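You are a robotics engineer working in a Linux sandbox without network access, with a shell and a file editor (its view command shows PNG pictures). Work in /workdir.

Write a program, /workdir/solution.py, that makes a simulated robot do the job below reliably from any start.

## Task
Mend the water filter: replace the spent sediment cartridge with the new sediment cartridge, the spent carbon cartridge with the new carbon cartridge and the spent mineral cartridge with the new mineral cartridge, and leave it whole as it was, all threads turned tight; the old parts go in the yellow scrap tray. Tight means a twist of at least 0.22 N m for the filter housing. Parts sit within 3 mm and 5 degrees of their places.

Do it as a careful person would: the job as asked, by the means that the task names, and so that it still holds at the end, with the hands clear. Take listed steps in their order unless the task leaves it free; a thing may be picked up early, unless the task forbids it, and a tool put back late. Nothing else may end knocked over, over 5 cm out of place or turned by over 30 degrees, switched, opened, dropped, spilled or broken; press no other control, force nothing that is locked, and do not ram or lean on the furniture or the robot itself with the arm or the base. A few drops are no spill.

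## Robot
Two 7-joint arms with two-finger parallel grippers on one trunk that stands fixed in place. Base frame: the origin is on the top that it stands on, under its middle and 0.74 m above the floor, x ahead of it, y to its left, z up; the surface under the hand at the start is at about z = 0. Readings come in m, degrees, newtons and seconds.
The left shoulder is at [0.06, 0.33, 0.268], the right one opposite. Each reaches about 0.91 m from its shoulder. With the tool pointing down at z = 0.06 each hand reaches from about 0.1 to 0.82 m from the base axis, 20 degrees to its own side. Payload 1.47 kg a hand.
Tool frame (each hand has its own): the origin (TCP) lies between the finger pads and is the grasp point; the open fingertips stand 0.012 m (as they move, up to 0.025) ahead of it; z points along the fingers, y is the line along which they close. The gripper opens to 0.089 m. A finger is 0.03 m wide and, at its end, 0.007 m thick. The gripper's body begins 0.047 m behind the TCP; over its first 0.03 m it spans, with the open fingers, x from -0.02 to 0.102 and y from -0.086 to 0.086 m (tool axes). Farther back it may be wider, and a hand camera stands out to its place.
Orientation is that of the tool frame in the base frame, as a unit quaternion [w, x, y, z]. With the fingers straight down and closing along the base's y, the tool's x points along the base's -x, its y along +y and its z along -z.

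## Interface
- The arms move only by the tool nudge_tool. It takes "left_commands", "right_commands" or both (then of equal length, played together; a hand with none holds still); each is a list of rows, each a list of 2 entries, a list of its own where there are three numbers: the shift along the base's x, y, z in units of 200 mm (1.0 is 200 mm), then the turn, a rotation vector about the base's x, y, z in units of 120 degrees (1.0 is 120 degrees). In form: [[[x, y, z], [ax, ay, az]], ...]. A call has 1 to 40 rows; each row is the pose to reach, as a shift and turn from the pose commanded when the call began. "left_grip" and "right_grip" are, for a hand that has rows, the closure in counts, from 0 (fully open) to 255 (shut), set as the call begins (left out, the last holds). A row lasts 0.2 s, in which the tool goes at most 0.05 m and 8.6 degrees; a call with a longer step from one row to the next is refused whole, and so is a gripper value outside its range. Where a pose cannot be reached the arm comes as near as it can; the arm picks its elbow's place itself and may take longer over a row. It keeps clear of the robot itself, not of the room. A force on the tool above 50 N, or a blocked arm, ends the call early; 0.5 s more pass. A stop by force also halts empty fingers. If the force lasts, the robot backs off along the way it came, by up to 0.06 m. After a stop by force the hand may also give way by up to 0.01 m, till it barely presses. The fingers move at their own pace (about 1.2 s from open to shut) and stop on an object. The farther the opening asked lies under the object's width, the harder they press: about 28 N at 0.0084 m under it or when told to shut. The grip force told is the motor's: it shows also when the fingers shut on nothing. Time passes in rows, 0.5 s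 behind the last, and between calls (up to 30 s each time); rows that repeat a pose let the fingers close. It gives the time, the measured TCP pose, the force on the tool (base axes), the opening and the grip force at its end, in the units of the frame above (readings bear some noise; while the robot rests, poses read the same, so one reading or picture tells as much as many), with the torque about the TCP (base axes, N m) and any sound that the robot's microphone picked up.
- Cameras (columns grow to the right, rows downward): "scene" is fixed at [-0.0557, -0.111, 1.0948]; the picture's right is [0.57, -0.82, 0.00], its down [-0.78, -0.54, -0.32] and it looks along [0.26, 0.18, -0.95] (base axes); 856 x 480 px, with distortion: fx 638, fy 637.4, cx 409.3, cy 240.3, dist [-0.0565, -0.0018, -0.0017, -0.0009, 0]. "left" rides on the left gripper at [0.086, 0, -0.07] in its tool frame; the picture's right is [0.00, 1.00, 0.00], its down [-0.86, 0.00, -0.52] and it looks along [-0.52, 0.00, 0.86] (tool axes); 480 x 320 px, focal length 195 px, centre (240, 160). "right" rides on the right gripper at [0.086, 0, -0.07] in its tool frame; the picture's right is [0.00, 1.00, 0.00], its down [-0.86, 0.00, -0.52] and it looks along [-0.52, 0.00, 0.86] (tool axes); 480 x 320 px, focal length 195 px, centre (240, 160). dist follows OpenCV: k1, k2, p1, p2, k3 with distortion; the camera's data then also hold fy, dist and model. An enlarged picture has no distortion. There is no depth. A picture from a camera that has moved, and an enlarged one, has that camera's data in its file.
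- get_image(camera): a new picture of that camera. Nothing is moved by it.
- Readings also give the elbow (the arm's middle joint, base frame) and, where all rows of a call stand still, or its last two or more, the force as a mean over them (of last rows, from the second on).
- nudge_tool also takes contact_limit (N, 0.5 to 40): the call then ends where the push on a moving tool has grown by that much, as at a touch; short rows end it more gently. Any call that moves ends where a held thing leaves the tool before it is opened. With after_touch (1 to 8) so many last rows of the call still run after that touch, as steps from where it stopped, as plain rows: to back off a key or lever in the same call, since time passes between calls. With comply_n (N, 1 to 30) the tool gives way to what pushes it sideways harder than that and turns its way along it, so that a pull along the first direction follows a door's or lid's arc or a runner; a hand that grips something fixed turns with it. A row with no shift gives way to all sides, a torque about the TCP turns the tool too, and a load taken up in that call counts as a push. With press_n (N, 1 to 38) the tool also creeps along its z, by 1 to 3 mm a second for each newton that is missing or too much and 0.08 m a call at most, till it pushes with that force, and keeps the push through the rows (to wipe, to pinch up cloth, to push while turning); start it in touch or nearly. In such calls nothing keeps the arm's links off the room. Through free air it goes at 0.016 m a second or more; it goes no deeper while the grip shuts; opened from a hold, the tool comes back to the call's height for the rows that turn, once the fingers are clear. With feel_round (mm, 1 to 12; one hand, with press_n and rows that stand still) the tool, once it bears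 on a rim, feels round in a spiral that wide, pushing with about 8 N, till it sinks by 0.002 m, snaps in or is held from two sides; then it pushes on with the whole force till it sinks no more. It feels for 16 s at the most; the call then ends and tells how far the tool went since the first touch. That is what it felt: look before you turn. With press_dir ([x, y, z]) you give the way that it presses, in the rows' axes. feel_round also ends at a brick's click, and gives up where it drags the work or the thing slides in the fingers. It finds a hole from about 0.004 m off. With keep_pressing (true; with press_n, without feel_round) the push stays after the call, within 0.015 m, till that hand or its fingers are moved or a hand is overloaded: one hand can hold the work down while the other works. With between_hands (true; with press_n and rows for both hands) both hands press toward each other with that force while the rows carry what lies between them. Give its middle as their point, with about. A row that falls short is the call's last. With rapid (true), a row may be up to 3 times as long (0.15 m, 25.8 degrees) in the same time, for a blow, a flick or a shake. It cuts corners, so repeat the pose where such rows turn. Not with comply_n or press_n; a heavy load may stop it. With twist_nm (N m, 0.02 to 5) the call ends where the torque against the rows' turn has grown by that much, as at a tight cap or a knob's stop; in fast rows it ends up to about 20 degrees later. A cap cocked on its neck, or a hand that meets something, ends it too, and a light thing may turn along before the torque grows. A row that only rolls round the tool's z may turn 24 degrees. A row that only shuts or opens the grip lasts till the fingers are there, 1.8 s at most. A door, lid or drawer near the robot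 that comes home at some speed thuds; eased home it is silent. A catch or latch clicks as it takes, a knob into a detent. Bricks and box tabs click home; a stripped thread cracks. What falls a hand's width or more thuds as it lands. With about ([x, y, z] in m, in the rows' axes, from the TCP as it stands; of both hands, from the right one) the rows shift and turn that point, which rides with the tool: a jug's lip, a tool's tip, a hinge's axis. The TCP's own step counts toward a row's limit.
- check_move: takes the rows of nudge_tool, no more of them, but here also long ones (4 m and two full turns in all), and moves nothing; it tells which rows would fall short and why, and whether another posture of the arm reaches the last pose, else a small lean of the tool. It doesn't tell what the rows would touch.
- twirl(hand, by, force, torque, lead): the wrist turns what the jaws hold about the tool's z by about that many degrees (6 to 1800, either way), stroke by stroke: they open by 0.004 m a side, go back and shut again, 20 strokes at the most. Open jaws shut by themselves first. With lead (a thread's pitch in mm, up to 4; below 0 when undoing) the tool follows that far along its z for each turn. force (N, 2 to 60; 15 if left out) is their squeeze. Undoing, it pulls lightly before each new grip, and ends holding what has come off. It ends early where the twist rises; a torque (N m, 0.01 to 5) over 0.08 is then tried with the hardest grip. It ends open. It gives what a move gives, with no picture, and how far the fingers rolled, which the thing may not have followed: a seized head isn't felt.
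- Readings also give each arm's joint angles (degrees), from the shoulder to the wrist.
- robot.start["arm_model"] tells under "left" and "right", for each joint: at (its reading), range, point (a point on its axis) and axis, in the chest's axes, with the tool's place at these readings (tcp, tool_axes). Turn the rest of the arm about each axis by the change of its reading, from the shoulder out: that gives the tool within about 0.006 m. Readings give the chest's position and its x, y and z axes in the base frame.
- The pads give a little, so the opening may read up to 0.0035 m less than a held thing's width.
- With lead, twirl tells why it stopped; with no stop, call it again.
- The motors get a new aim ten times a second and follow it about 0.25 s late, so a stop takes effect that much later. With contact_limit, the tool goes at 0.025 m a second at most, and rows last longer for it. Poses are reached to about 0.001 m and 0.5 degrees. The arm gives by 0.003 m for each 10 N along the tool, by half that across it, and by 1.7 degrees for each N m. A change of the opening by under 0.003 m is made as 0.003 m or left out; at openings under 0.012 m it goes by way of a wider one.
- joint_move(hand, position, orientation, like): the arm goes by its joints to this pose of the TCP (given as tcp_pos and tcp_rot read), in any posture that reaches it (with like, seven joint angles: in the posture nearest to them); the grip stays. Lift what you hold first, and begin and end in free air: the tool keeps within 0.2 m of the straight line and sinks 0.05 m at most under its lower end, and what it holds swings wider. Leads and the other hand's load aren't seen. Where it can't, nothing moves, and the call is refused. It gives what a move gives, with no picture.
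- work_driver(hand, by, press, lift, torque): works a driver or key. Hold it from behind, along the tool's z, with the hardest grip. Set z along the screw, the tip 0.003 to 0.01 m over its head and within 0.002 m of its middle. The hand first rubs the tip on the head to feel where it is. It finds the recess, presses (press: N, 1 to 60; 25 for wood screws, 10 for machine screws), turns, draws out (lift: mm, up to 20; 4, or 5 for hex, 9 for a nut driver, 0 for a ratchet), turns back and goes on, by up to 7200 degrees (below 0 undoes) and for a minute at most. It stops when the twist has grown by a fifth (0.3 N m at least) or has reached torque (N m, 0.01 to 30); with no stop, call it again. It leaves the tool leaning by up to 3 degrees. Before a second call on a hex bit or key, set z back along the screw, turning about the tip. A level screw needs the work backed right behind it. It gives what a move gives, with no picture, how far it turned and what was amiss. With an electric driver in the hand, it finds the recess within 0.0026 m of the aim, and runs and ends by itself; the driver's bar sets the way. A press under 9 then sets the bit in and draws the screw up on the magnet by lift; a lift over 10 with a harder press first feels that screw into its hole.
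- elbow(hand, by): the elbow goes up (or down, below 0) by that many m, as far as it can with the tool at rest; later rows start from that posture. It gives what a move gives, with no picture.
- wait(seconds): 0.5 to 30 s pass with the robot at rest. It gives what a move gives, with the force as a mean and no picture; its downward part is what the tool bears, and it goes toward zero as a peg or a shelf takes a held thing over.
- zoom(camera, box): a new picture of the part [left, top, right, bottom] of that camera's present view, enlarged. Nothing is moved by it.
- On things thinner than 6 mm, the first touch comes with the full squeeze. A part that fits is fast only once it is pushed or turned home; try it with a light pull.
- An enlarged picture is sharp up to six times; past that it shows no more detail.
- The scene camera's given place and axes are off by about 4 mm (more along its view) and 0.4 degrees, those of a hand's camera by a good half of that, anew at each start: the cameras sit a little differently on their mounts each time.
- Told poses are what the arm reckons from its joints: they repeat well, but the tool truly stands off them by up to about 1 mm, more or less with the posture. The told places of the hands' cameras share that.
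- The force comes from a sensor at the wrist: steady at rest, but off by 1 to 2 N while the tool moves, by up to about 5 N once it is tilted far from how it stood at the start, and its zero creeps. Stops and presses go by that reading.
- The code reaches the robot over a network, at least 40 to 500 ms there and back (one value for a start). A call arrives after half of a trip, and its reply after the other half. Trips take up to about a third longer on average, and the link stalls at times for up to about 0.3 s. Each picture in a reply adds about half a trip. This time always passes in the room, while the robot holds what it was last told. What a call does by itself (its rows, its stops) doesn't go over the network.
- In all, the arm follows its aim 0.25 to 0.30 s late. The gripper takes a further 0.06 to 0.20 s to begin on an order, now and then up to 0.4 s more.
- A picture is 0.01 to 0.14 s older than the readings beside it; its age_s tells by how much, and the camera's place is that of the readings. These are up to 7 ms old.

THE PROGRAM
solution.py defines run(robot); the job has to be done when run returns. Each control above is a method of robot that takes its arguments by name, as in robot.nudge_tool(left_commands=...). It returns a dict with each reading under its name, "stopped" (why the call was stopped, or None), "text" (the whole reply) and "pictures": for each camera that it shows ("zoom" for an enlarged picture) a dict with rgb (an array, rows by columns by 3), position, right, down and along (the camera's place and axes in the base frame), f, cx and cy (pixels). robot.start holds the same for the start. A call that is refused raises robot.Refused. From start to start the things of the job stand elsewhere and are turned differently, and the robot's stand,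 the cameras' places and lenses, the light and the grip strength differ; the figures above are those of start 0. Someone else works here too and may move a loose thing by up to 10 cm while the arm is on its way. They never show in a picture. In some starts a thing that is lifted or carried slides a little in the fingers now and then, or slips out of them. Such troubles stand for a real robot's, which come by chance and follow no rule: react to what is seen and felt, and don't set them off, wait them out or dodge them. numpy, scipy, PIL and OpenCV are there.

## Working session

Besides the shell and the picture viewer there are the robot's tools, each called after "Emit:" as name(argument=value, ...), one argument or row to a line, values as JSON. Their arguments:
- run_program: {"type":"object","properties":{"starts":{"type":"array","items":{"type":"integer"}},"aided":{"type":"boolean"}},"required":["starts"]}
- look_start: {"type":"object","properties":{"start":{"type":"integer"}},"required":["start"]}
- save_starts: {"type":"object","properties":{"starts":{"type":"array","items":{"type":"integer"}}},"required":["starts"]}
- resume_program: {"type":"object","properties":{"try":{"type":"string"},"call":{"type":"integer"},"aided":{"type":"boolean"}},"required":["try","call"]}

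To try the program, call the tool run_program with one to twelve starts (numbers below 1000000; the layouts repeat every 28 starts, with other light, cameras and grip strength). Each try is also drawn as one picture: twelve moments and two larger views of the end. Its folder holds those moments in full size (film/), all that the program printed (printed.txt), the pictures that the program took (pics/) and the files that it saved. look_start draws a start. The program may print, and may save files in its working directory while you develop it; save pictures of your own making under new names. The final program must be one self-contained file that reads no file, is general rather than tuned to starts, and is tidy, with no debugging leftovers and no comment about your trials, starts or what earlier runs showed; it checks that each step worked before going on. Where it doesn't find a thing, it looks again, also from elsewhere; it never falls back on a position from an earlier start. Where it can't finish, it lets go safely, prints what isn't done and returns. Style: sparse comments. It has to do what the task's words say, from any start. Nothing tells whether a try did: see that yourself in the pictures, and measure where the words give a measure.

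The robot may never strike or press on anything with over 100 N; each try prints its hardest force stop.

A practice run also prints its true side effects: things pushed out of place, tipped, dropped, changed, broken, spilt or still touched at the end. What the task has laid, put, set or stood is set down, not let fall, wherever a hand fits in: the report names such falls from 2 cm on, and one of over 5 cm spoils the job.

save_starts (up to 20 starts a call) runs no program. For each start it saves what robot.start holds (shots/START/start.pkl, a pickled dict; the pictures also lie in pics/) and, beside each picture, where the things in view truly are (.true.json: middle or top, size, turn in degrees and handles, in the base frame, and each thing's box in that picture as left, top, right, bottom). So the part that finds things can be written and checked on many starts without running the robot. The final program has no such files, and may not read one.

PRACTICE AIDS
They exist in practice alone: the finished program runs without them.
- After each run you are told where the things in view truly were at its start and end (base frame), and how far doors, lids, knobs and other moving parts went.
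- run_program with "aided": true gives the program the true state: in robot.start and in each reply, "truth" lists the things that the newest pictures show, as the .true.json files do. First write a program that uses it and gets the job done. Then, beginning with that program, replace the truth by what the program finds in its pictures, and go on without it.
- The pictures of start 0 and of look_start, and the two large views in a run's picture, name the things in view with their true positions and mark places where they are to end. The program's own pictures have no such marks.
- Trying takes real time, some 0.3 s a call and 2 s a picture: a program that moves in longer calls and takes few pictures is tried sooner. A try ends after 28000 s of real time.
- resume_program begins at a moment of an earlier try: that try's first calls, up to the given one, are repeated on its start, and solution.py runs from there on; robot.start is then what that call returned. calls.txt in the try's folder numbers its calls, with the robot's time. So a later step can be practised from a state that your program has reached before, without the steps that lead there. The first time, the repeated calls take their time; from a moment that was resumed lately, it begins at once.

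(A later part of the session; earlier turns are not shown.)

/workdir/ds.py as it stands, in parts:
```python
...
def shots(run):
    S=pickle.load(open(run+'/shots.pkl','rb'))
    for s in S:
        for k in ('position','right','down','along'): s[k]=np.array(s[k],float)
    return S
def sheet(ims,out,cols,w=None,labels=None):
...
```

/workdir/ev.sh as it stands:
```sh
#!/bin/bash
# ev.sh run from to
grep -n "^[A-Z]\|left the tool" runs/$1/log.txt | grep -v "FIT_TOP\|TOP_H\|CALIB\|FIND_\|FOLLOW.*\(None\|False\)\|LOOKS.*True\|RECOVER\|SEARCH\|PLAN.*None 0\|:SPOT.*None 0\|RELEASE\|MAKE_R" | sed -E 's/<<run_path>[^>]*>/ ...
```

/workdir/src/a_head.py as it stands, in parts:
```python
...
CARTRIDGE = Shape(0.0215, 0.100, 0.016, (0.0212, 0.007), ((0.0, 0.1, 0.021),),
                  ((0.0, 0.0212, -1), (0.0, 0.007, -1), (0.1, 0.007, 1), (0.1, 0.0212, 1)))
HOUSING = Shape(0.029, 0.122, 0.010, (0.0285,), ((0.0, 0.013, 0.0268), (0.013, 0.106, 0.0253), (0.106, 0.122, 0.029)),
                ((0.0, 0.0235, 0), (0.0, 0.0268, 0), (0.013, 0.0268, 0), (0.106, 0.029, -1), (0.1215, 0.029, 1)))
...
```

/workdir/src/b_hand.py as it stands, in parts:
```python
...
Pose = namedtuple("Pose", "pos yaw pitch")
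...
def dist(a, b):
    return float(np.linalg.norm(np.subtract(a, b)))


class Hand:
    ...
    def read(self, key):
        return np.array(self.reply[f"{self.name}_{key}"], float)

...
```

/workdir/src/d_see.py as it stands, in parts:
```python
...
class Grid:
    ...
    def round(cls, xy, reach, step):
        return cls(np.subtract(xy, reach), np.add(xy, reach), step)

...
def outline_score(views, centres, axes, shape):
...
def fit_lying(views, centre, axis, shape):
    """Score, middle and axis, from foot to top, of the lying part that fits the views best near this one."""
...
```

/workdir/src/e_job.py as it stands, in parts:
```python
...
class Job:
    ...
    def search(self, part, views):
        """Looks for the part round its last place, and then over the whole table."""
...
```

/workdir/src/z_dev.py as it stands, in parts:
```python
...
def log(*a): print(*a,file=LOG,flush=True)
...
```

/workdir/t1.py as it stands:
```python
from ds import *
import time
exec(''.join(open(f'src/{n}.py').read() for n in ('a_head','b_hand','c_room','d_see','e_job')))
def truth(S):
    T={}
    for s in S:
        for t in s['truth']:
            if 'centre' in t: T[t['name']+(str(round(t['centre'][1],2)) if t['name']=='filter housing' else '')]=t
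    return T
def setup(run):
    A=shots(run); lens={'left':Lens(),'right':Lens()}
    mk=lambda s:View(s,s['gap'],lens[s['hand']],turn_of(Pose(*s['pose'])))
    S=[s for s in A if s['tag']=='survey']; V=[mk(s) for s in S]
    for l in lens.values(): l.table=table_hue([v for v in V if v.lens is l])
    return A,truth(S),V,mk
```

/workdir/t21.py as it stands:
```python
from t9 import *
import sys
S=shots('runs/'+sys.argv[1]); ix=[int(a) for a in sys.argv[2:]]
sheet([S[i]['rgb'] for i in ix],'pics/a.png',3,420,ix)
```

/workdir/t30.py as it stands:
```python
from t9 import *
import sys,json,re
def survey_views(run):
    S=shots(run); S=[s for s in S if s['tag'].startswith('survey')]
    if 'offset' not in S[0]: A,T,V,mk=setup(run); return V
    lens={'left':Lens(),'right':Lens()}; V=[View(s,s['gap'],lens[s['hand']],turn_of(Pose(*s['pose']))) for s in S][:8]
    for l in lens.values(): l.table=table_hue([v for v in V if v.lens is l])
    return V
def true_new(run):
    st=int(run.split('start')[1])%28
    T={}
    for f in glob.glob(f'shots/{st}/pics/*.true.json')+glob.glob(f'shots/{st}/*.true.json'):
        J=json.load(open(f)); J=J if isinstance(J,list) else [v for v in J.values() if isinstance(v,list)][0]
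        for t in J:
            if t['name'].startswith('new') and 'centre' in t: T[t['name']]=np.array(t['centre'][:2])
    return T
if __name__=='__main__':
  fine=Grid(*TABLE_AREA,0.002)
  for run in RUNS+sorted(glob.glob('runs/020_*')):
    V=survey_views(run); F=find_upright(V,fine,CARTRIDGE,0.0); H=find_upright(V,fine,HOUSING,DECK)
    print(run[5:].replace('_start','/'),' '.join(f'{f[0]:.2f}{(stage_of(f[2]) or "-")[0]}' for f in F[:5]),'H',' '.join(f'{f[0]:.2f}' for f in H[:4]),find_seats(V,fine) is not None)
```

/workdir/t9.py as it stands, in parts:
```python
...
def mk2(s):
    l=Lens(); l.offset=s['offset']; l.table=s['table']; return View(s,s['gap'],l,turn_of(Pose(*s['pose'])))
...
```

View /workdir/runs/022_start125/film.png

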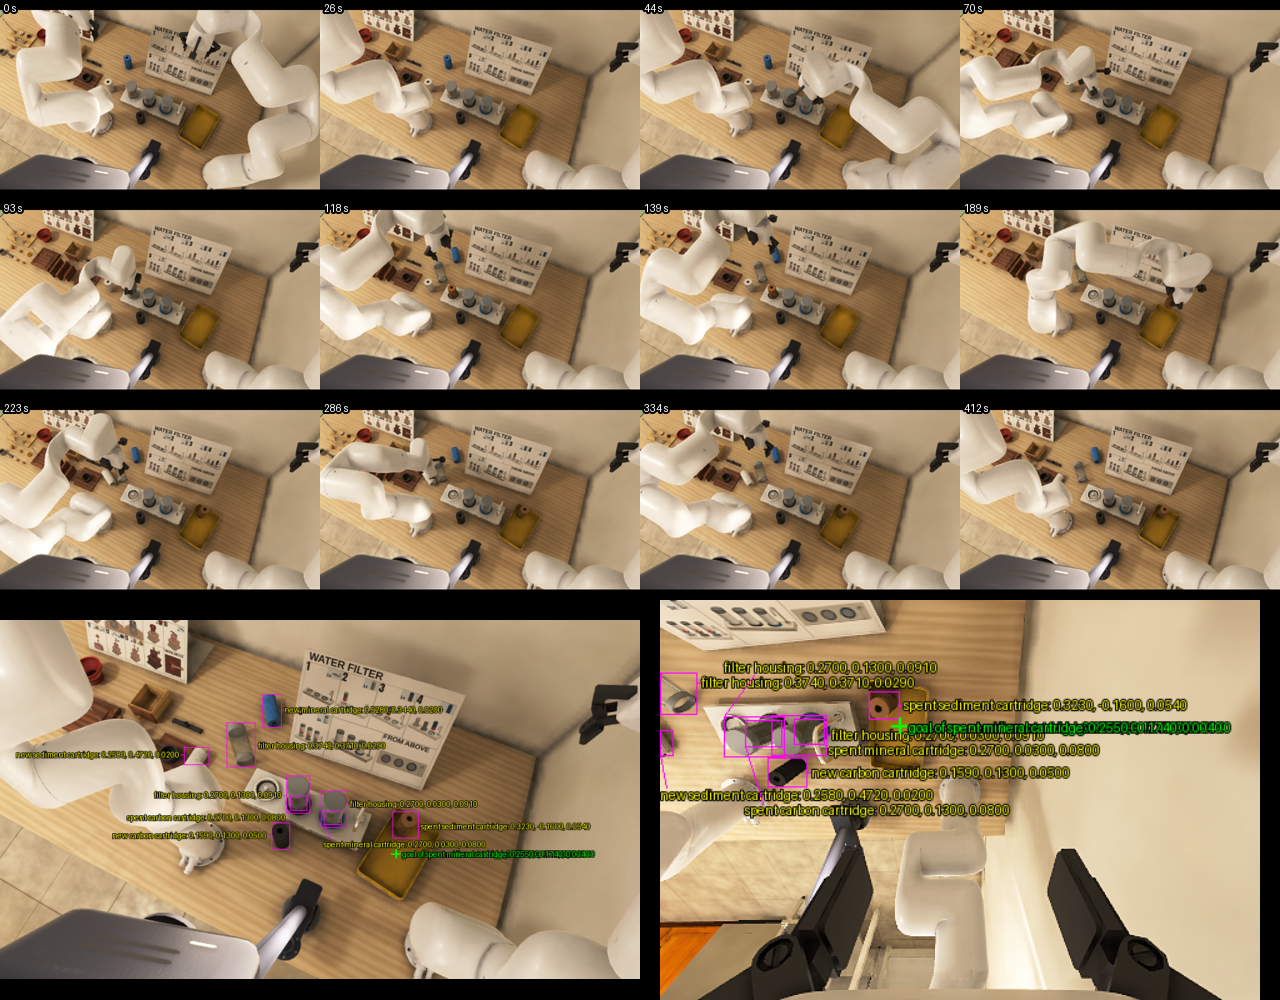

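```bash
cd /workdir && ./ev.sh 022_start127 100 999 170 | grep -v TRUTH; echo; ./ev.sh 022_start131 60 330 170 | grep -v "FEEL\|SET_D\|FIT_H"
```

```text
100:PLAN (<spent sediment [0.320 0.179] 0.030 None>) -> (left,([0.320 0.179 0.114 ],134.912,0),(0,0.084,0))
108:FEEL_DOWN (([0.319 0.179 0.114 ],134.912,0),5) -> 0.000
116:DROPPED spent sediment [ 0.351 -0.069 0.284]
137:CANDIDATES ([ 0.363 -0.168],<spent sediment [ 0.363 -0.168] 0.030 None>) -> ((0.969,[ 0.428 -0.089],0.011,[-0.906 0.369 0.205]),(0.947,[ 0.430 -0.090],0.010,[ 0.908 -
147:STUDY ([ 0.428 -0.089],0.011,[-0.906 0.369 0.205]) -> ([ 0.431 -0.084],0,[-0.909 0.416 0. ])
152:PLAN (<spent sediment [ 0.431 -0.084] 0.000 [-0.91 0.42 0. ]>) -> (right,([ 0.431 -0.084 0.030],-204.606,0),(-90,0.050,-0.009))
156:FEEL_DOWN (([ 0.431 -0.084 0.030],-204.606,0),5) -> 0.000
161:FIT_HOLD (([ 0.343 -0.255 0.230],-196.374,0),(-90,0.050,-0.009)) -> (-84,0.078,-0.013)
165:FIT_HOLD (([ 0.335 -0.281 0.234],-106.374,6),(-84,0.078,-0.013)) -> (-84,0.078,-0.013)
170:FEEL_DOWN (([ 0.335 -0.281 0.020],-106.374,6),4) -> 0.047
173:SET_DOWN (right,<spent sediment [ 0.431 -0.084] 0.000 [-0.91 0.42 0. ]>,([ 0.335 -0.281 0.038],-106.374,6),(tray,[ 0.343 -0.255],0.004,0)) -> False
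177:FIT_HOLD (([ 0.515 -0.254 0.234],-150,6),(-84,0.078,-0.013)) -> (-123,0.112,-0.007)
180:FEEL_DOWN (([ 0.515 -0.254 0.03 ],-150,6),4) -> 0.004

67:DROPPED sediment housing [0.372 0.21 0.312]
87:CANDIDATES ([0.458 0.259],<sediment housing [0.458 0.259] 0.030 None>) -> ((0.676,[0.49 0.179],-0.001,[-0.989 0.141 -0.028]),(0.477,[0.451 0.180],0.004,[ 0.981 -0.172 
96:STUDY ([0.49 0.179],-0.001,[-0.989 0.141 -0.028]) -> ([0.493 0.179],0,[ 0.987 -0.155 0. ])
98:TRUTH {'name': 'filter housing', 'centre': [0.477, 0.179, 0.029], 'size': [0.058, 0.058, 0.122], 'yaw': -100.0, 'tilt': 90, 'foot_top_z': [-0.01, 0.068]}
100:PLAN (<spent sediment [0.319 0.180] 0.030 None>) -> (left,([0.319 0.180 0.114 ],135.032,0),(0,0.084,0))
130:PLAN (<new sediment [0.172 0.142] 0.000 None>) -> (left,([0.172 0.142 0.084],120.784,0),(0,0.084,0))
147:DROPPED new sediment [0.32 0.18 0.284]
167:CANDIDATES ([0.339 0.185],<new sediment [0.339 0.185] 0.000 None>) -> ((1.302,[0.401 0.220],0.001,[0.084 0.996 0.026]),(0.530,[0.351 0.183],0.043,[-0.927 -0.137 -0.34
176:STUDY ([0.401 0.220],0.001,[0.084 0.996 0.026]) -> ([0.402 0.220],0,[-0.080 -0.996 0. ])
178:TRUTH {'name': 'new sediment', 'centre': [0.402, 0.22, 0.02], 'size': [0.043, 0.041, 0.1], 'yaw': -5.0, 'tilt': 90, 'foot_top_z': [-0.009, 0.05]}
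183:PLAN (<new carbon [0.356 0.342] 0.000 None>) -> (left,([0.356 0.342 0.084],182.321,0),(0,0.084,0))
185:PLAN (<new carbon [0.356 0.342] 0.000 None>) -> (left,([0.356 0.342 0.084],182.321,0),(0,0.084,0))
201:DROPPED new carbon [0.406 0.35 0.284]
222:CANDIDATES ([0.425 0.353],<new carbon [0.425 0.353] 0.000 None>) -> ((1.059,[0.402 0.459],0,[ 0.050 -0.996 0.068]),(1.040,[0.476 0.22 ],0.021,[-0.992 0.116 -0.035]),(
231:STUDY ([0.402 0.459],0,[ 0.050 -0.996 0.068]) -> ([0.402 0.460],0,[-0.026 0.999 0. ])
233:TRUTH {'name': 'new carbon', 'centre': [0.402, 0.461, 0.02], 'size': [0.043, 0.041, 0.1], 'yaw': 1.0, 'tilt': 90, 'foot_top_z': [0.0, 0.041]}
245:ROLL_CLEAR (<new sediment [0.402 0.220] 0.000 [-0.08 -1. 0. ]>) raised Lost()
266:CANDIDATES ([0.402 0.220],<new sediment [0.402 0.220] 0.000 [-0.08 -1. 0. ]>) -> ((1.130,[0.400 0.221],0.001,[ 0.069 0.997 -0.020]),(0.903,[0.475 0.222],0.015,[ 0.991
275:STUDY ([0.400 0.221],0.001,[ 0.069 0.997 -0.020]) -> ([0.400 0.220],0,[-0.076 -0.997 0. ])
277:TRUTH {'name': 'new sediment', 'centre': [0.401, 0.22, 0.02], 'size': [0.043, 0.041, 0.1], 'yaw': -5.0, 'tilt': 90, 'foot_top_z': [-0.009, 0.05]}
289:ROLL_CLEAR (<new sediment [0.400 0.220] 0.000 [-0.08 -1. 0. ]>) raised Lost()
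310:CANDIDATES ([0.400 0.220],<new sediment [0.400 0.220] 0.000 [-0.08 -1. 0. ]>) -> ((1.158,[0.400 0.221 ],0.003,[ 0.079 0.996 -0.009]),(0.885,[0.477 0.221],0.015,[ 0.99
319:STUDY ([0.400 0.221 ],0.003,[ 0.079 0.996 -0.009]) -> ([0.401 0.220],0,[-0.079 -0.996 0. ])
321:TRUTH {'name': 'new sediment', 'centre': [0.401, 0.22, 0.02], 'size': [0.043, 0.041, 0.1], 'yaw': -5.0, 'tilt': 90, 'foot_top_z': [-0.009, 0.05]}
```

```bash
cd /workdir && cat > t36.py <<'E'
from t9 import *
import sys,re
# pictures on which fit_hold changed the hold, with truth
ims=[];lab=[]
for run in sorted(glob.glob(sys.argv[1])):
    L=open(run+'/log.txt').read().split('\n'); S=None
    for i,l in enumerate(L):
        if l.startswith('FIT_HOLD'):
            a,b=re.search(r'\(([^()]*)\)\) -> \(([^()]*)\)',l).groups()
            if a!=b:
                S=S or shots(run); k=int(L[i-1].split()[1]); s=S[k]; p=Pose(*s['pose'])
                T=[t for t in s['truth'] if 'centre' in t and dist(t['centre'],p.pos)<0.1]
                print(run[14:],k,a,'->',b,'pitch',p.pitch,[(np.round(np.array(t['centre'])-p.pos,3).tolist(),t['tilt']) for t in T])
                ims.append(s['rgb']); lab.append(f'{run[14:]} {k}')
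sheet(ims,'pics/a.png',3,420,lab)
E
python3 t36.py 'runs/022_*'
```

```text
122 153 -67.6655,0.0800,-0.0090 -> -88.6655,0.0720,-0.0150 pitch 22.334502516805244 [([-0.013, -0.023, -0.006], 112)]
123 113 65.0000,0.0800,0.0090 -> 56.0000,0.0860,0.0130 pitch 65.0 [([0.006, 0.01, -0.029], 180)]
127 36 -90.0000,0.0500,-0.0090 -> -84.0000,0.0780,-0.0130 pitch 0.0 [([0.001, 0.001, -0.009], 90)]
127 39 -84.0000,0.0780,-0.0130 -> -123.0000,0.1120,-0.0070 pitch 6.0 [([0.002, 0.002, -0.01], 85)]
129 173 65.0000,0.0800,0.0090 -> 56.0000,0.0880,0.0110 pitch 65.0 [([0.007, 0.006, -0.031], 180)]
130 32 88.5377,0.0800,0.0090 -> 49.5377,0.1140,0.0230 pitch -1.4623074938833298 [([-0.015, 0.026, -0.012], 87)]
```

View /workdir/pics/a.png

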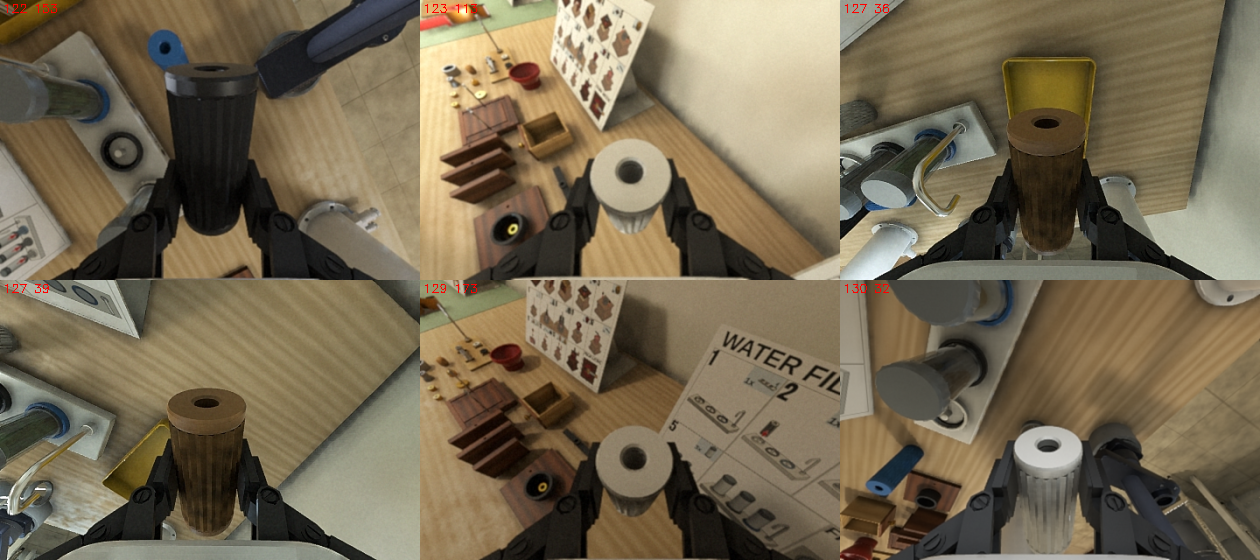

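```bash
cd /workdir && cat > t37.py <<'E'
from t9 import *
import sys,re
from t30 import survey_views
def vec(s): return np.array(s.split(),float)
def studies(pat):
  for run in sorted(glob.glob(pat)):
    L=open(run+'/log.txt').read().split('\n'); S=None; ks=[]
    for i,l in enumerate(L):
        if l.startswith('  shot') and l.endswith('study'): ks.append(int(l.split()[1]))
        if l.startswith('CANDIDATES'): cand=l
        if l.startswith('STUDY'):
            S=S or shots(run); k,ks=ks,[]
            m=re.search(r'\)\),\[(.*?)\],(\S+?),\[(.*?)\]\) ->',l); sh=HOUSING if '0.1220' in l else CARTRIDGE
            name=re.search(r'<(.*?) \[',cand)[1]
            c=np.append(vec(m[1]),float(m[2])+sh.radius); a=vec(m[3])
            T=[t for j in k for t in S[j]['truth'] if 'centre' in t and (t['name']==name or 'housing' in t['name'] and 'housing' in name) and dist(t['centre'],c)<0.04 and 20<t['tilt']<160]
            yield run,k,S,sh,name,c,a,T[-1] if T else None
if __name__=='__main__':
  last=None; tr=[]; fa=[]
  for run,k,S,sh,name,c,a,t in studies(sys.argv[1]):
    if not k or (last is not None and dist(last,c)<0.006): continue
    last=c; V=[mk2(S[j]) for j in k[1::2]]
    sc,c2,a2=fit_lying(V,c,a,sh)
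    each=[outline_score([v],c2[None],a2[None],sh)[0] for v in V]
    print(run[14:],k[0],name[:10],'T' if t else 'false',f'{sc:.2f}',np.round(each,2),c2.round(3),f'slope {a2[2]:.2f}',t and f"err {1000*dist(t['centre'],c2):.0f} tilt {t['tilt']}")
E
python3 t37.py 'runs/022_*'
```

```text
122 20 sediment h T 0.49 [0.43 0.48] [0.168 0.064 0.032] slope -0.01 err 3 tilt 90
122 32 spent sedi T 0.67 [0.64 0.54] [0.449 0.103 0.023] slope 0.02 err 3 tilt 90
122 43 spent sedi T 0.66 [0.6  0.59] [ 0.338 -0.349  0.02 ] slope 0.01 err 5 tilt 90
122 90 sediment h T 0.49 [0.36 0.52] [0.443 0.024 0.032] slope -0.02 err 3 tilt 90
122 119 spent carb T 0.57 [0.51 0.52] [ 0.2   -0.035  0.025] slope 0.11 err 5 tilt 90
122 149 new carbon T 0.52 [0.61 0.38] [0.145 0.045 0.016] slope -0.38 err 4 tilt 90
122 161 new carbon T 0.73 [0.66 0.65] [0.161 0.019 0.024] slope 0.03 err 4 tilt 90
123 20 sediment h T 0.49 [0.46 0.44] [ 0.127 -0.044  0.031] slope -0.11 err 5 tilt 90
123 32 spent sedi T 0.56 [0.25 0.64] [ 0.266 -0.203  0.048] slope -0.01 err 3 tilt 90
123 66 spent sedi T 0.58 [0.61 0.35] [ 0.271 -0.197  0.05 ] slope 0.02 err 1 tilt 90
123 86 spent sedi T 0.66 [0.59 0.51] [ 0.178 -0.157  0.02 ] slope -0.02 err 1 tilt 90
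123 97 spent sedi T 0.56 [0.52 0.48] [ 0.211 -0.55   0.026] slope 0.01 err 2 tilt 90
123 109 new sedime T 0.65 [0.58 0.57] [ 0.203 -0.105  0.021] slope 0.00 err 1 tilt 90
123 132 sediment h T 0.49 [0.41 0.49] [0.179 0.017 0.03 ] slope -0.03 err 1 tilt 90
123 163 new sedime T 0.71 [0.57 0.67] [ 0.422 -0.105  0.034] slope -0.16 err 1 tilt 82
124 23 sediment h false 0.25 [0.41 0.05] [0.327 0.231 0.068] slope 0.75 None
124 27 sediment h false 0.29 [0.04 0.45] [ 0.343 -0.237  0.053] slope -0.78 None
124 37 sediment h false 0.21 [0.23 0.14] [0.446 0.052 0.04 ] slope -0.33 None
124 50 sediment h false 0.16 [0.24 0.05] [0.383 0.039 0.062] slope -0.05 None
124 57 sediment h false 0.33 [0.24 0.36] [0.348 0.7   0.041] slope 0.30 None
124 61 sediment h false 0.33 [0.22 0.39] [0.348 0.701 0.024] slope -0.44 None
124 65 sediment h false 0.21 [0.1  0.27] [0.442 0.454 0.057] slope 0.28 None
124 72 sediment h false 0.33 [0.32 0.28] [0.474 0.544 0.038] slope 0.54 None
124 76 sediment h false 0.32 [0.27 0.3 ] [0.338 0.576 0.027] slope 0.14 None
124 80 sediment h false 0.31 [0.2  0.38] [0.353 0.695 0.035] slope 0.37 None
124 90 sediment h false 0.30 [0.27 0.28] [ 0.259 -0.406  0.052] slope -0.52 None
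124 94 sediment h false 0.31 [0.28 0.28] [ 0.246 -0.406  0.038] slope -0.45 None
125 20 sediment h T 0.51 [0.39 0.53] [0.373 0.371 0.029] slope -0.04 err 1 tilt 90
125 36 new sedime T 0.63 [0.64 0.47] [0.315 0.418 0.022] slope -0.00 err 3 tilt 90
125 46 new sedime T 0.65 [0.62 0.52] [0.305 0.425 0.021] slope 0.01 err 3 tilt 90
125 56 new sedime T 0.72 [0.65 0.62] [0.259 0.471 0.023] slope 0.05 err 3 tilt 90
126 28 spent sedi T 0.58 [0.62 0.39] [0.467 0.114 0.034] slope 0.25 err 16 tilt 90
127 20 sediment h T 0.46 [0.48 0.34] [0.079 0.02  0.033] slope -0.04 err 4 tilt 90
127 32 spent sedi T 0.59 [0.31 0.7 ] [ 0.431 -0.085  0.023] slope 0.01 err 3 tilt 90
129 20 sediment h false 0.35 [0.43 0.23] [ 0.143 -0.112  0.057] slope 0.77 None
129 32 spent sedi false 0.37 [0.45 0.18] [ 0.283 -0.28   0.024] slope 0.45 None
129 42 spent sedi false 0.35 [0.45 0.15] [ 0.474 -0.304  0.024] slope 0.41 None
129 52 spent sedi false 0.35 [0.48 0.18] [ 0.414 -0.277  0.031] slope 0.44 None
129 65 spent sedi false 0.35 [0.49 0.18] [ 0.414 -0.298  0.034] slope -0.45 None
129 75 spent sedi false 0.34 [0.24 0.36] [ 0.44  -0.384  0.018] slope 0.41 None
129 85 spent sedi false 0.33 [0.42 0.16] [ 0.392 -0.236  0.018] slope 0.43 None
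129 89 spent sedi false 0.40 [0.53 0.14] [ 0.417 -0.382  0.034] slope -0.33 None
129 99 spent sedi false 0.27 [0.45 0.07] [ 0.331 -0.199  0.031] slope -0.30 None
129 103 spent sedi false 0.29 [0.23 0.27] [ 0.359 -0.411  0.038] slope 0.06 None
129 107 spent sedi false 0.41 [0.53 0.16] [ 0.392 -0.382  0.037] slope 0.33 None
129 117 spent sedi false 0.45 [0.3  0.48] [ 0.344 -0.315  0.024] slope -0.02 None
129 129 new sedime T 0.66 [0.58 0.6 ] [0.429 0.024 0.022] slope 0.01 err 2 tilt 90
129 139 new sedime T 0.66 [0.52 0.64] [0.427 0.004 0.025] slope 0.10 err 6 tilt 90
129 158 new sedime T 0.71 [0.63 0.61] [0.415 0.244 0.023] slope -0.01 err 3 tilt 90
129 169 new sedime T 0.73 [0.64 0.64] [0.421 0.292 0.023] slope 0.00 err 3 tilt 90
129 191 sediment h T 0.44 [0.48 0.31] [0.092 0.06  0.03 ] slope -0.00 err 2 tilt 90
129 212 sediment h false 0.34 [0.41 0.22] [ 0.144 -0.118  0.048] slope 0.75 None
129 222 sediment h T 0.48 [0.42 0.45] [0.138 0.095 0.032] slope -0.04 err 3 tilt 90
130 28 new sedime T 0.78 [0.7  0.67] [0.229 0.026 0.04 ] slope -0.40 err 2 tilt 111
130 40 new sedime T 0.69 [0.58 0.64] [0.51  0.303 0.025] slope 0.02 err 5 tilt 90
130 59 new sedime T 0.74 [0.62 0.67] [0.603 0.392 0.024] slope 0.02 err 4 tilt 90
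130 90 sediment h T 0.47 [0.37 0.51] [0.165 0.071 0.033] slope -0.03 err 4 tilt 90
130 115 carbon hou T 0.50 [0.33 0.52] [0.149 0.149 0.031] slope -0.03 err 3 tilt 90
130 135 new carbon false 0.33 [0.34 0.22] [0.29  0.345 0.028] slope 0.29 None
130 142 new carbon false 0.33 [0.29 0.29] [0.208 0.116 0.042] slope -0.18 None
130 152 new carbon false 0.30 [0.3  0.22] [0.224 0.095 0.051] slope -0.25 None
130 171 new carbon false 0.29 [0.37 0.14] [ 0.367 -0.105  0.04 ] slope -0.44 None
130 178 new carbon false 0.29 [0.22 0.28] [0.228 0.096 0.043] slope 0.04 None
130 182 new carbon false 0.28 [0.29 0.2 ] [0.232 0.105 0.031] slope 0.11 None
130 189 new carbon false 0.26 [0.28 0.18] [ 0.304 -0.037  0.058] slope 0.45 None
130 193 new carbon false 0.20 [0.2  0.14] [ 0.37  -0.22   0.092] slope 0.24 None
130 197 new carbon false 0.08 [0.11 0.03] [ 0.246 -0.205  0.038] slope 0.10 None
130 204 new carbon false 0.12 [0.15 0.06] [0.354 0.022 0.069] slope -0.27 None
130 211 new carbon false 0.15 [0.17 0.08] [ 0.314 -0.263  0.058] slope 0.29 None
130 218 new carbon false 0.44 [0.57 0.24] [0.342 0.699 0.019] slope -0.42 None
131 20 sediment h T 0.37 [0.27 0.39] [0.493 0.179 0.032] slope 0.02 err 17 tilt 90
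131 36 new sedime T 0.73 [0.65 0.63] [0.402 0.22  0.023] slope -0.01 err 3 tilt 90
131 48 new carbon T 0.71 [0.65 0.6 ] [0.402 0.46  0.022] slope -0.03 err 2 tilt 90
131 58 new sedime T 0.70 [0.63 0.6 ] [0.401 0.221 0.022] slope 0.01 err 2 tilt 90
```

```bash
cd /workdir && ./ev.sh 022_start123 119 470 150 | grep -v "CANDID\|STUDY\|SET_D\|FIT_H" | sed "s/'size.*'yaw'/yaw/; s/'foot_top.*//; s/{'name': //"; grep -A7 -B2 "^FEEL_DOWN" runs/022_start123/log.txt | grep -B4 -A3 "contact_limit': 12" | cut -c1-190 | head -24; python3 t21.py 022_start123 31 33 35
```

```text
119:DROPPED spent sediment [ 0.315 -0.134 0.284]
150:TRUTH 'spent sediment', 'centre': [0.268, -0.202, 0.05], yaw: -33.0, 'tilt': 90, 
155:PLAN (<new carbon [ 0.212 -0.244] 0.000 None>) -> (right,([ 0.212 -0.244 0.084],-135.499,0),(0,0.084,0))
157:PLAN (<new carbon [ 0.212 -0.244] 0.000 None>) -> (right,([ 0.212 -0.244 0.084],-135.499,0),(0,0.084,0))
165:FEEL_DOWN (([ 0.207 -0.247 0.084 ],-135.499,0),5) -> 0.000
177:FEEL_DOWN (([ 0.46 -0.44 0.066],-210.376,0),4) -> 0.017
194:FEEL_DOWN (([ 0.263 -0.225 0.067 ],-169.016,0),4) -> 0.035
197:ROLL_CLEAR (<spent sediment [ 0.265 -0.203] 0.030 [-0.56 -0.83 0. ]>) raised Lost()
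229:TRUTH 'spent sediment', 'centre': [0.268, -0.202, 0.05], yaw: -33.0, 'tilt': 90, 
238:FEEL_DOWN (([ 0.265 -0.223 0.067 ],11.349,0),4) -> 0.028
241:ROLL_CLEAR (<spent sediment [ 0.267 -0.201] 0.030 [0.55 0.83 0. ]>) raised Lost()
273:TRUTH 'spent sediment', 'centre': [0.269, -0.197, 0.05], yaw: -34.0, 'tilt': 90, 
282:FEEL_DOWN (([ 0.256 -0.214 0.064],-214.204,25),4) -> 0.034
285:ROLL_CLEAR (<spent sediment [ 0.267 -0.198] 0.030 [-0.56 -0.83 0. ]>) raised Lost()
317:TRUTH 'spent sediment', 'centre': [0.272, -0.196, 0.05], yaw: -34.0, 'tilt': 90, 
326:FEEL_DOWN (([ 0.262 -0.214 0.065],-34.046,-20),4) -> 0.033
329:ROLL_CLEAR (<spent sediment [ 0.271 -0.196] 0.030 [0.56 0.83 0. ]>) raised Lost()
361:TRUTH 'spent sediment', 'centre': [0.273, -0.195, 0.05], yaw: -33.0, 'tilt': 90, 
370:FEEL_DOWN (([ 0.265 -0.201 0.059],-258.219,45),4) -> 0.038
373:ROLL_CLEAR (<spent sediment [ 0.271 -0.196] 0.030 [0.55 0.84 0. ]>) raised Lost()
405:TRUTH 'spent sediment', 'centre': [0.179, -0.157, 0.02], yaw: 172.0, 'tilt': 90, 
407:PLAN (<spent sediment [ 0.178 -0.157] 0.000 [-0.14 -0.99 0. ]>) -> (right,([ 0.178 -0.157 0.030],-97.808,0),(-90,0.050,-0.009))
411:FEEL_DOWN (([ 0.178 -0.157 0.030],-97.808,0),5) -> 0.000
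421:FEEL_DOWN (([ 0.212 -0.548 0.016],-270.798,0),4) -> 0.018
444:FOLLOW_TRAY ((View,View,View)) -> True
456:TRUTH 'spent sediment', 'centre': [0.212, -0.55, 0.024], yaw: -1.0, 'tilt': 90, 
458:PLAN (<new sediment [ 0.142 -0.09 ] 0.000 None>) -> (right,([ 0.142 -0.09 0.084],-78.863,0),(0,0.084,0))
466:FEEL_DOWN (([ 0.141 -0.090 0.084 ],-78.863,0),5) -> 0.000
--
  248.3 r n=7 p=[0.2637, -0.226, 0.1028] F=[-1.0, -0.3, -0.1] Tz=0.0 g=0.0 el=-0.4002 q=[ 27 -41   0 174   0  48  16] {'contact_limit': 4.0} stopped in row 6 (right hand): the force on the t
  249.3 r n=4 p=[0.2637, -0.226, 0.1028] F=[-1.0, -0.4, 0.6] Tz=0.0 g=0.0 el=-0.4002 q=[ 27 -41   0 174   0  47  16] {'contact_limit': 4.0} stopped in row 2 (right hand): the force on the to
FEEL_DOWN (([ 0.2636 -0.2259  0.067 ],-169.0162,0.0000),4.0000) -> 0.0358 0.0s
  253.1 r n=5 p=[0.1975, -0.181, 0.1026] F=[-0.1, -0.1, 0.4] Tz=-0.01 g=0.0 el=-0.4499 q=[ 40 -51  10 178  10  53  30] {'contact_limit': 12.0}  
  254.9 r n=6 p=[0.1969, -0.1812, 0.23] F=[-0.1, -0.1, 0.3] Tz=-0.01 g=0.0 el=-0.4641 q=[ 38 -60   7 160   6  80  29]   
ROLL_CLEAR (<spent sediment cartridge [ 0.2659 -0.2033] 0.030 [-0.56 -0.83  0.  ]>) raised Lost(<<run_path>.Part object at 0x7f32931a9350>)
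MAKE_ROOM (<spent sediment cartridge [ 0.2659 -0.2033] 0.030 [-0.56 -0.83  0.  ]>) raised Lost(<<run_path>.Part object at 0x7f32931a9350>)
--
--
  309.1 r n=7 p=[0.2659, -0.2235, 0.0952] F=[-0.1, -0.4, 1.0] Tz=-0.02 g=0.0 el=-0.4081 q=[  32  -38   -6  173   -5   45 -161] {'contact_limit': 4.0} stopped in row 6 (right hand): the force
  310.1 r n=3 p=[0.2663, -0.2235, 0.0953] F=[0.0, 0.2, 0.7] Tz=-0.02 g=0.0 el=-0.408 q=[  32  -38   -6  173   -5   45 -161] {'contact_limit': 4.0} stopped in row 2 (right hand): the force on
FEEL_DOWN (([ 0.2656 -0.2238  0.067 ],11.3495,0.0000),4.0000) -> 0.0283 0.0s
  313.9 r n=5 p=[0.1981, -0.1804, 0.0951] F=[0.0, 0.0, 0.5] Tz=-0.01 g=0.0 el=-0.458 q=[  45  -49    4  178    4   50 -146] {'contact_limit': 12.0}  
  315.7 r n=6 p=[0.1985, -0.1806, 0.2299] F=[-0.1, -0.1, 0.4] Tz=-0.01 g=0.0 el=-0.482 q=[  44  -59    3  160    2   79 -147]   
ROLL_CLEAR (<spent sediment cartridge [ 0.2678 -0.2012] 0.030 [0.55 0.83 0.  ]>) raised Lost(<<run_path>.Part object at 0x7f32931a9350>)
MAKE_ROOM (<spent sediment cartridge [ 0.2678 -0.2012] 0.030 [0.55 0.83 0.  ]>) raised Lost(<<run_path>.Part object at 0x7f32931a9350>)
--
--
  366.4 r n=7 p=[0.2572, -0.2145, 0.099] F=[0.0, -0.1, 1.2] Tz=0.0 g=0.0 el=-0.4569 q=[ 50 -44  -1 178 -35  49 108] {'contact_limit': 4.0} stopped in row 6 (right hand): the force on the too
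  367.4 r n=3 p=[0.2568, -0.2146, 0.0991] F=[-0.2, 0.2, 1.4] Tz=0.01 g=0.0 el=-0.4581 q=[ 50 -44  -1 178 -35  49 108] {'contact_limit': 4.0} stopped in row 1 (right hand): the force on the t
FEEL_DOWN (([ 0.2569 -0.2148  0.0647],-214.2044,25.0000),4.0000) -> 0.0344 0.0s
  371.2 r n=5 p=[0.1906, -0.1693, 0.0994] F=[-0.1, 0.0, 1.0] Tz=0.0 g=0.0 el=-0.4619 q=[ 65 -40  11 175 -21  54 120] {'contact_limit': 12.0}  
  373.0 r n=6 p=[0.1905, -0.1711, 0.2302] F=[-0.1, 0.1, 1.0] Tz=0.0 g=0.0 el=-0.518 q=[ 68 -54   8 159 -18  82 110]   
```

View /workdir/pics/a.png

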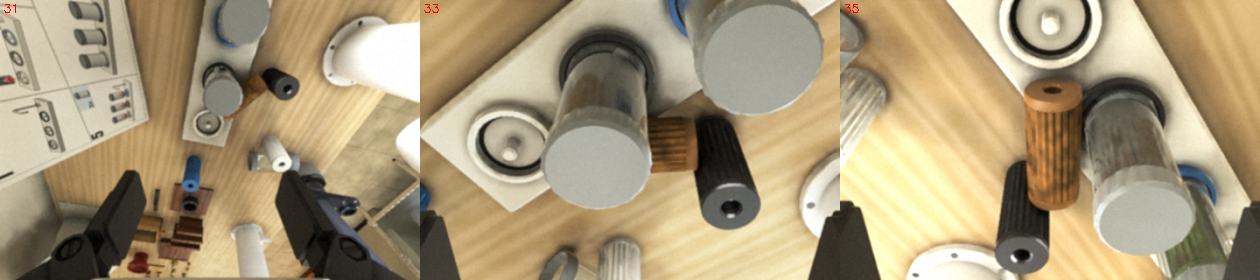

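```bash
cd /workdir && for s in 129 130; do echo == $s; ./ev.sh 022_start$s 0 9999 170 | grep -v "CANDID\|STUDY" | sed "s/'size.*'yaw'/yaw/; s/'foot_top.*//; s/{'name': //" | grep -B4 -A2 "left the tool" | cut -c1-165; done; ./ev.sh 022_start129 800 9999 170 | grep -v "CANDID\|TRUTH" | tail -22
```

```text
== 129
453:FOLLOW_TRAY ((View,View,View)) -> True
465:TRUTH 'spent sediment', 'centre': [0.325, -0.035, 0.202], yaw: -104.0, 'tilt': 0, 
467:PLAN (<new sediment [0.428 0.02 ] 0.000 None>) -> (right,([0.428 0.02 0.084],-31.436,0),(0,0.084,0))
475:FEEL_DOWN (([0.427 0.020 0.084 ],-31.436,0),5) -> 0.000
480: 697.6 r n=0 p=[0.333, 0.073, 0.284] F=[-0.6, 0.2, -0.3] Tz=0.0 g=0.006 el=-0.28 q=[ 47 2 9 106 0 73 -15] stopped (right hand): the held thing left the tool; the
512:TRUTH 'new sediment', 'centre': [0.43, 0.023, 0.02], yaw: -123.0, 'tilt': 90, 
515:PLAN (<new sediment [0.429 0.023] 0.000 [-0.82 0.57 0. ]>) -> (left,([0.429 0.023 0.030],-34.452,-25),(65,0.050,0.009))
== 130
234:SET_DOWN (left,<new sediment [0.509 0.302] 0.000 [0.86 0.51 0. ]>,([0.533 0.313 0.08 ],223.806,65),(table,[0.54 0.32],0,0.016)) -> True
259:TRUTH 'new sediment', 'centre': [0.541, 0.321, 0.05], yaw: -118.0, 'tilt': 180, 
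261:PLAN (<new sediment [0.54 0.322] 0.000 None>) -> (left,([0.54 0.322 0.084],179.045,0),(0,0.084,0))
269:FEEL_DOWN (([0.539 0.320 0.084 ],179.045,0),5) -> 0.000
273: 356.1 l n=11 p=[0.539, 0.321, 0.221] F=[0.3, 0.6, -0.8] Tz=0.01 g=0.025 el=0.327 q=[ 11 2 -10 116 1 62 0] stopped in row 8 (left hand): the held thing left the 
304:TRUTH 'new sediment', 'centre': [0.604, 0.392, 0.02], yaw: 135.0, 'tilt': 90, 
307:PLAN (<new sediment [0.602 0.392] 0.000 [-0.72 -0.7 0. ]>) -> (left,([0.588 0.378 0.030],224.138,58),(-32,0.070,-0.009))
993:REFUSED joint_move left [0.401 0.221 0.307] [-41. -9. 40. 112. 26. 100. 38.] it found no way there; nothing moved
995:REFUSED joint_move left [0.4 0.219 0.307] [ 36. -12. -0. 119. -26. 92. -53.] it found no way there; nothing moved
996:REFUSED joint_move left [0.4 0.219 0.307] [ 23. -12. 12. 119. -24. 91. -55.] it found no way there; nothing moved
997:REFUSED joint_move left [0.4 0.219 0.307] [ 9. -14. 24. 119. -22. 89. -58.] it found no way there; nothing moved
998:REFUSED joint_move left [0.4 0.219 0.307] [ -9. -17. 40. 120. -18. 88. -62.] it found no way there; nothing moved
1000:REFUSED joint_move left [0.12 0.139 0.307] [ 72. -27. -0. 129. -0. 110. -0.] it found no way there; nothing moved
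1001:REFUSED joint_move left [0.12 0.139 0.307] [ 57. -27. 12. 129. 2. 110. -6.] it found no way there; nothing moved
1002:REFUSED joint_move left [0.12 0.139 0.307] [ 42. -30. 24. 129. 5. 110. -12.] it found no way there; nothing moved
1003:REFUSED joint_move left [0.12 0.139 0.307] [ 19. -38. 40. 128. 10. 112. -24.] it found no way there; nothing moved
1005:REFUSED joint_move left [0.4 0.221 0.307] [ -2. -18. -0. 126. 30. 85. 64.] it found no way there; nothing moved
1006:REFUSED joint_move left [0.4 0.221 0.307] [-16. -19. 12. 125. 33. 87. 61.] it found no way there; nothing moved
1007:REFUSED joint_move left [0.4 0.221 0.307] [-30. -20. 24. 125. 36. 90. 58.] it found no way there; nothing moved
1008:REFUSED joint_move left [0.4 0.221 0.307] [-51. -25. 40. 124. 42. 96. 52.] it found no way there; nothing moved
1010:REFUSED joint_move left [0.121 0.139 0.307] [ 60. -29. -0. 131. 10. 109. 18.] it found no way there; nothing moved
1011:REFUSED joint_move left [0.121 0.139 0.307] [ 45. -30. 12. 131. 12. 110. 12.] it found no way there; nothing moved
1012:REFUSED joint_move left [0.121 0.139 0.307] [ 29. -32. 24. 130. 15. 112. 5.] it found no way there; nothing moved
1013:REFUSED joint_move left [0.121 0.139 0.307] [ 5. -41. 40. 129. 20. 117. -9.] it found no way there; nothing moved
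1015:REFUSED joint_move left [0.341 0.24 0.307] [ 18. -8. 0. 112. -0. 108. 0.] it found no way there; nothing moved
1016:REFUSED joint_move left [0.341 0.24 0.307] [ 5. -8. 12. 112. 1. 108. -1.] it found no way there; nothing moved
1017:REFUSED joint_move left [0.341 0.24 0.307] [ -8. -9. 24. 112. 2. 108. -3.] it found no way there; nothing moved
1018:REFUSED joint_move left [0.341 0.24 0.307] [-26. -11. 40. 112. 4. 108. -6.] it found no way there; nothing moved
1020:FEEL_DOWN (([0.098 0.116 0.03 ],150.437,58),4) -> 0.000
```

```bash
cd /workdir && for s in 129 130; do echo == $s; grep -n -B5 "left the tool" runs/022_start$s/log.txt | grep -v shot | cut -c1-150 | tail -12; done; echo;  ./ev.sh 022_start129 700 9999 190 | grep -v "CANDID\|TRUTH\|REFUSED" | tail -14; grep -n -B6 -m1 "REFUSED" <(tail -n +940 runs/022_start129/log.txt) | cut -c1-200; grep -c REFUSED runs/02[12]*/log.txt | grep -v ":0"
```

```text
== 129
516-  748.4 l n=0 p=[0.4295, 0.0237, 0.2301] F=[-0.3, -0.3, -0.2] Tz=0.05 g=0.0888 el=0.341 q=[  43  -13   -3  139   -6   29 -170]   
517-  750.0 l n=3 p=[0.4295, 0.0237, 0.2301] F=[-0.2, 0.0, -0.2] Tz=0.03 g=0.0648 el=0.3398 q=[  43  -13   -3  139   -6   29 -170] {'left_grip': 69}  
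518-  758.6 l n=8 p=[0.4294, 0.0236, 0.0309] F=[-0.2, -0.1, -0.2] Tz=0.03 g=0.0648 el=0.2311 q=[  50   18  -14  145  -22   -8 -154] {'contact_limit': 
519-FEEL_DOWN (([0.4293 0.0235 0.0305],-34.4520,-25.0000),5.0000) -> 0.0000 0.0s
520-  760.6 l n=1 p=[0.4294, 0.0232, 0.0305] F=[-0.3, 0.1, -0.1] Tz=0.03 g=0.0429 el=0.2271 q=[  52   18  -16  145  -22   -9 -154] {'left_grip': 255} 
521:  762.4 l n=11 p=[0.4289, 0.0233, 0.1463] F=[-0.4, -0.2, -0.6] Tz=0.05 g=0.0132 el=0.306 q=[  40   -3   -1  146  -10   13 -166]  stopped in row 7 
--
669-  955.8 l n=0 p=[0.3997, 0.211, 0.2855] F=[0.1, -0.6, -0.8] Tz=0.03 g=0.0429 el=0.3101 q=[ 44  -4  -2 118 -34  97 -46]   
671-FIT_HOLD (([0.3995 0.211  0.285 ],87.0721,-45.0000),(0.0215,0.1000,0.0160,(0.0212,0.0070)),(-45.0000,0.0850,-0.0090)) -> (-45.0000,0.0850,-0.0090)
672-LOOKS_FREE (View,(table,[0.4  0.22],0.0000,0.0108)) -> True 0.0s
673-  957.7 l n=3 p=[0.3998, 0.211, 0.2551] F=[-0.1, -0.5, -0.8] Tz=0.02 g=0.0429 el=0.3051 q=[ 44  -3  -2 121 -34  93 -43]   
674:  960.4 l n=8 p=[0.3995, 0.2113, 0.1998] F=[0.0, -0.2, -0.9] Tz=0.02 g=0.0297 el=0.2911 q=[ 43   1  -2 126 -34  86 -39] {'contact_limit': 4.0} sto
== 130
268-  351.4 l n=4 p=[0.5398, 0.3213, 0.0849] F=[-0.2, 0.0, -0.5] Tz=0.01 g=0.0648 el=0.3171 q=[ 10  14 -10 125   4  41  -3] {'contact_limit': 5.0}  
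269-FEEL_DOWN (([0.5399 0.3209 0.084 ],179.0452,0.0000),5.0000) -> 0.0000 0.0s
270-  354.0 l n=1 p=[0.5401, 0.3213, 0.0852] F=[-0.7, 0.0, 1.9] Tz=0.03 g=0.0423 el=0.3171 q=[ 10  14 -10 125   4  41  -3] {'left_grip': 255}  
272-TOP_HEIGHT (([0.5399 0.3209 0.084 ],179.0452,0.0000),(0.0215,0.1000,0.0160,(0.0212,0.0070))) -> 0.0150 0.0s
273:  356.1 l n=11 p=[0.5391, 0.3214, 0.221] F=[0.3, 0.6, -0.8] Tz=0.01 g=0.0252 el=0.327 q=[ 11   2 -10 116   1  62   0]  stopped in row 8 (left hand
--
362-  481.0 l n=0 p=[0.2795, 0.2312, 0.2699] F=[-0.5, 0.9, -1.4] Tz=-0.03 g=0.0428 el=0.415 q=[ 48 -33   0 141 -23  94 -46]   
364-FIT_HOLD (([0.2789 0.2311 0.27  ],82.7510,-32.0000),(0.0215,0.1000,0.0160,(0.0212,0.0070)),(-32.0000,0.0700,-0.0090)) -> (-32.0000,0.0700,-0.0090)
365-LOOKS_FREE (View,(table,[0.28 0.24],0.0000,0.0182)) -> True 0.0s
366-  482.7 l n=3 p=[0.279, 0.2316, 0.2392] F=[-0.5, 0.9, -0.9] Tz=-0.04 g=0.0428 el=0.4111 q=[ 48 -32   0 145 -23  89 -44]   
367:  485.4 l n=8 p=[0.2786, 0.2309, 0.1838] F=[-0.3, 1.1, -0.9] Tz=-0.02 g=0.0196 el=0.397 q=[ 48 -28   0 152 -24  79 -40] {'contact_limit': 4.0} sto

833:FEEL_DOWN (([0.094 0.065 0.030],250.580,-25),5) -> 0.086
862:STUDY ([0.091 0.060],-0,[-0.290 -0.957 0.003]) -> ([0.093 0.059],0,[-0.317 -0.948 0. ])
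868:PLAN (<sediment housing [0.093 0.059] 0.000 [-0.32 -0.95 0. ]>) -> (left,([0.103 0.092 0.030],251.485,0),(-90,0.027,-0.001))
872:FEEL_DOWN (([0.103 0.092 0.030],251.485,0),5) -> 0.000
877:FIT_HOLD (([0.169 0.083 0.230],150,0),(-90,0.027,-0.001)) -> (-90,0.027,-0.001)
882:FEEL_DOWN (([0.169 0.083 0.012],150,0),4) -> 0.016
883:SET_DOWN (left,<sediment housing [0.093 0.059] 0.000 [-0.32 -0.95 0. ]>,([0.169 0.083 0.030],150,0),(table,[0.14 0.1 ],0,0.029)) -> True
916:STUDY ([ 0.142 -0.113],0.027,[0.294 0.508 0.809]) -> ([ 0.143 -0.117],0.019,[0.373 0.552 0.745])
921:PLAN (<sediment housing [ 0.143 -0.117] 0.019 [0.37 0.55 0.75]>) -> (right,([ 0.161 -0.091 0.081],-124.111,-25.626),(16.186,0.107,-0.001))
925:FEEL_DOWN (([ 0.161 -0.091 0.081],-124.111,-25.626),5) -> 0.000
958:STUDY ([0.137 0.093],0.002,[-0.866 0.495 -0.057]) -> ([0.138 0.093],0,[-0.869 0.493 0. ])
963:PLAN (<sediment housing [0.138 0.093] 0.000 [-0.87 0.49 0. ]>) -> (left,([0.098 0.116 0.030],150.437,58),(-32,0.107,-0.001))
967:FEEL_DOWN (([0.098 0.116 0.030],150.437,58),5) -> 0.000
1020:FEEL_DOWN (([0.098 0.116 0.03 ],150.437,58),4) -> 0.000
25-  1384.9 l n=0 p=[0.0983, 0.1166, 0.2296] F=[0.1, -0.1, -0.6] Tz=0.03 g=0.0888 el=0.4852 q=[140 -62   5 175 -48  94 120]   
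26-  1386.5 l n=3 p=[0.0983, 0.1166, 0.2296] F=[0.0, -0.1, -0.6] Tz=0.03 g=0.0799 el=0.4852 q=[140 -62   5 174 -48  94 120] {'left_grip': 26}  
27-  1395.2 l n=8 p=[0.0983, 0.1166, 0.0302] F=[0.0, 0.0, -0.5] Tz=0.01 g=0.0799 el=0.2859 q=[139   1  -8 174 -76  59 175] {'contact_limit': 5.0}  
28-FEEL_DOWN (([0.0985 0.1166 0.0305],150.4373,58.0000),5.0000) -> 0.0000 0.0s
29-  1397.1 l n=1 p=[0.0983, 0.1169, 0.0303] F=[0.1, 0.3, -0.3] Tz=-0.02 g=0.0575 el=0.2868 q=[139   1  -8 174 -76  59 175] {'left_grip': 255}  
30-  1400.0 l n=11 p=[0.0984, 0.1171, 0.2304] F=[-0.1, -0.3, -1.9] Tz=0.06 g=0.0575 el=0.4569 q=[147 -62  -1 174 -51  99 123]   
31:REFUSED joint_move left [0.141 0.079 0.307] [ 62. -17.   0. 121.  11. 106.  20.] it found no way there; nothing moved
runs/022_start122/log.txt:1
runs/022_start129/log.txt:52
runs/022_start130/log.txt:3
```

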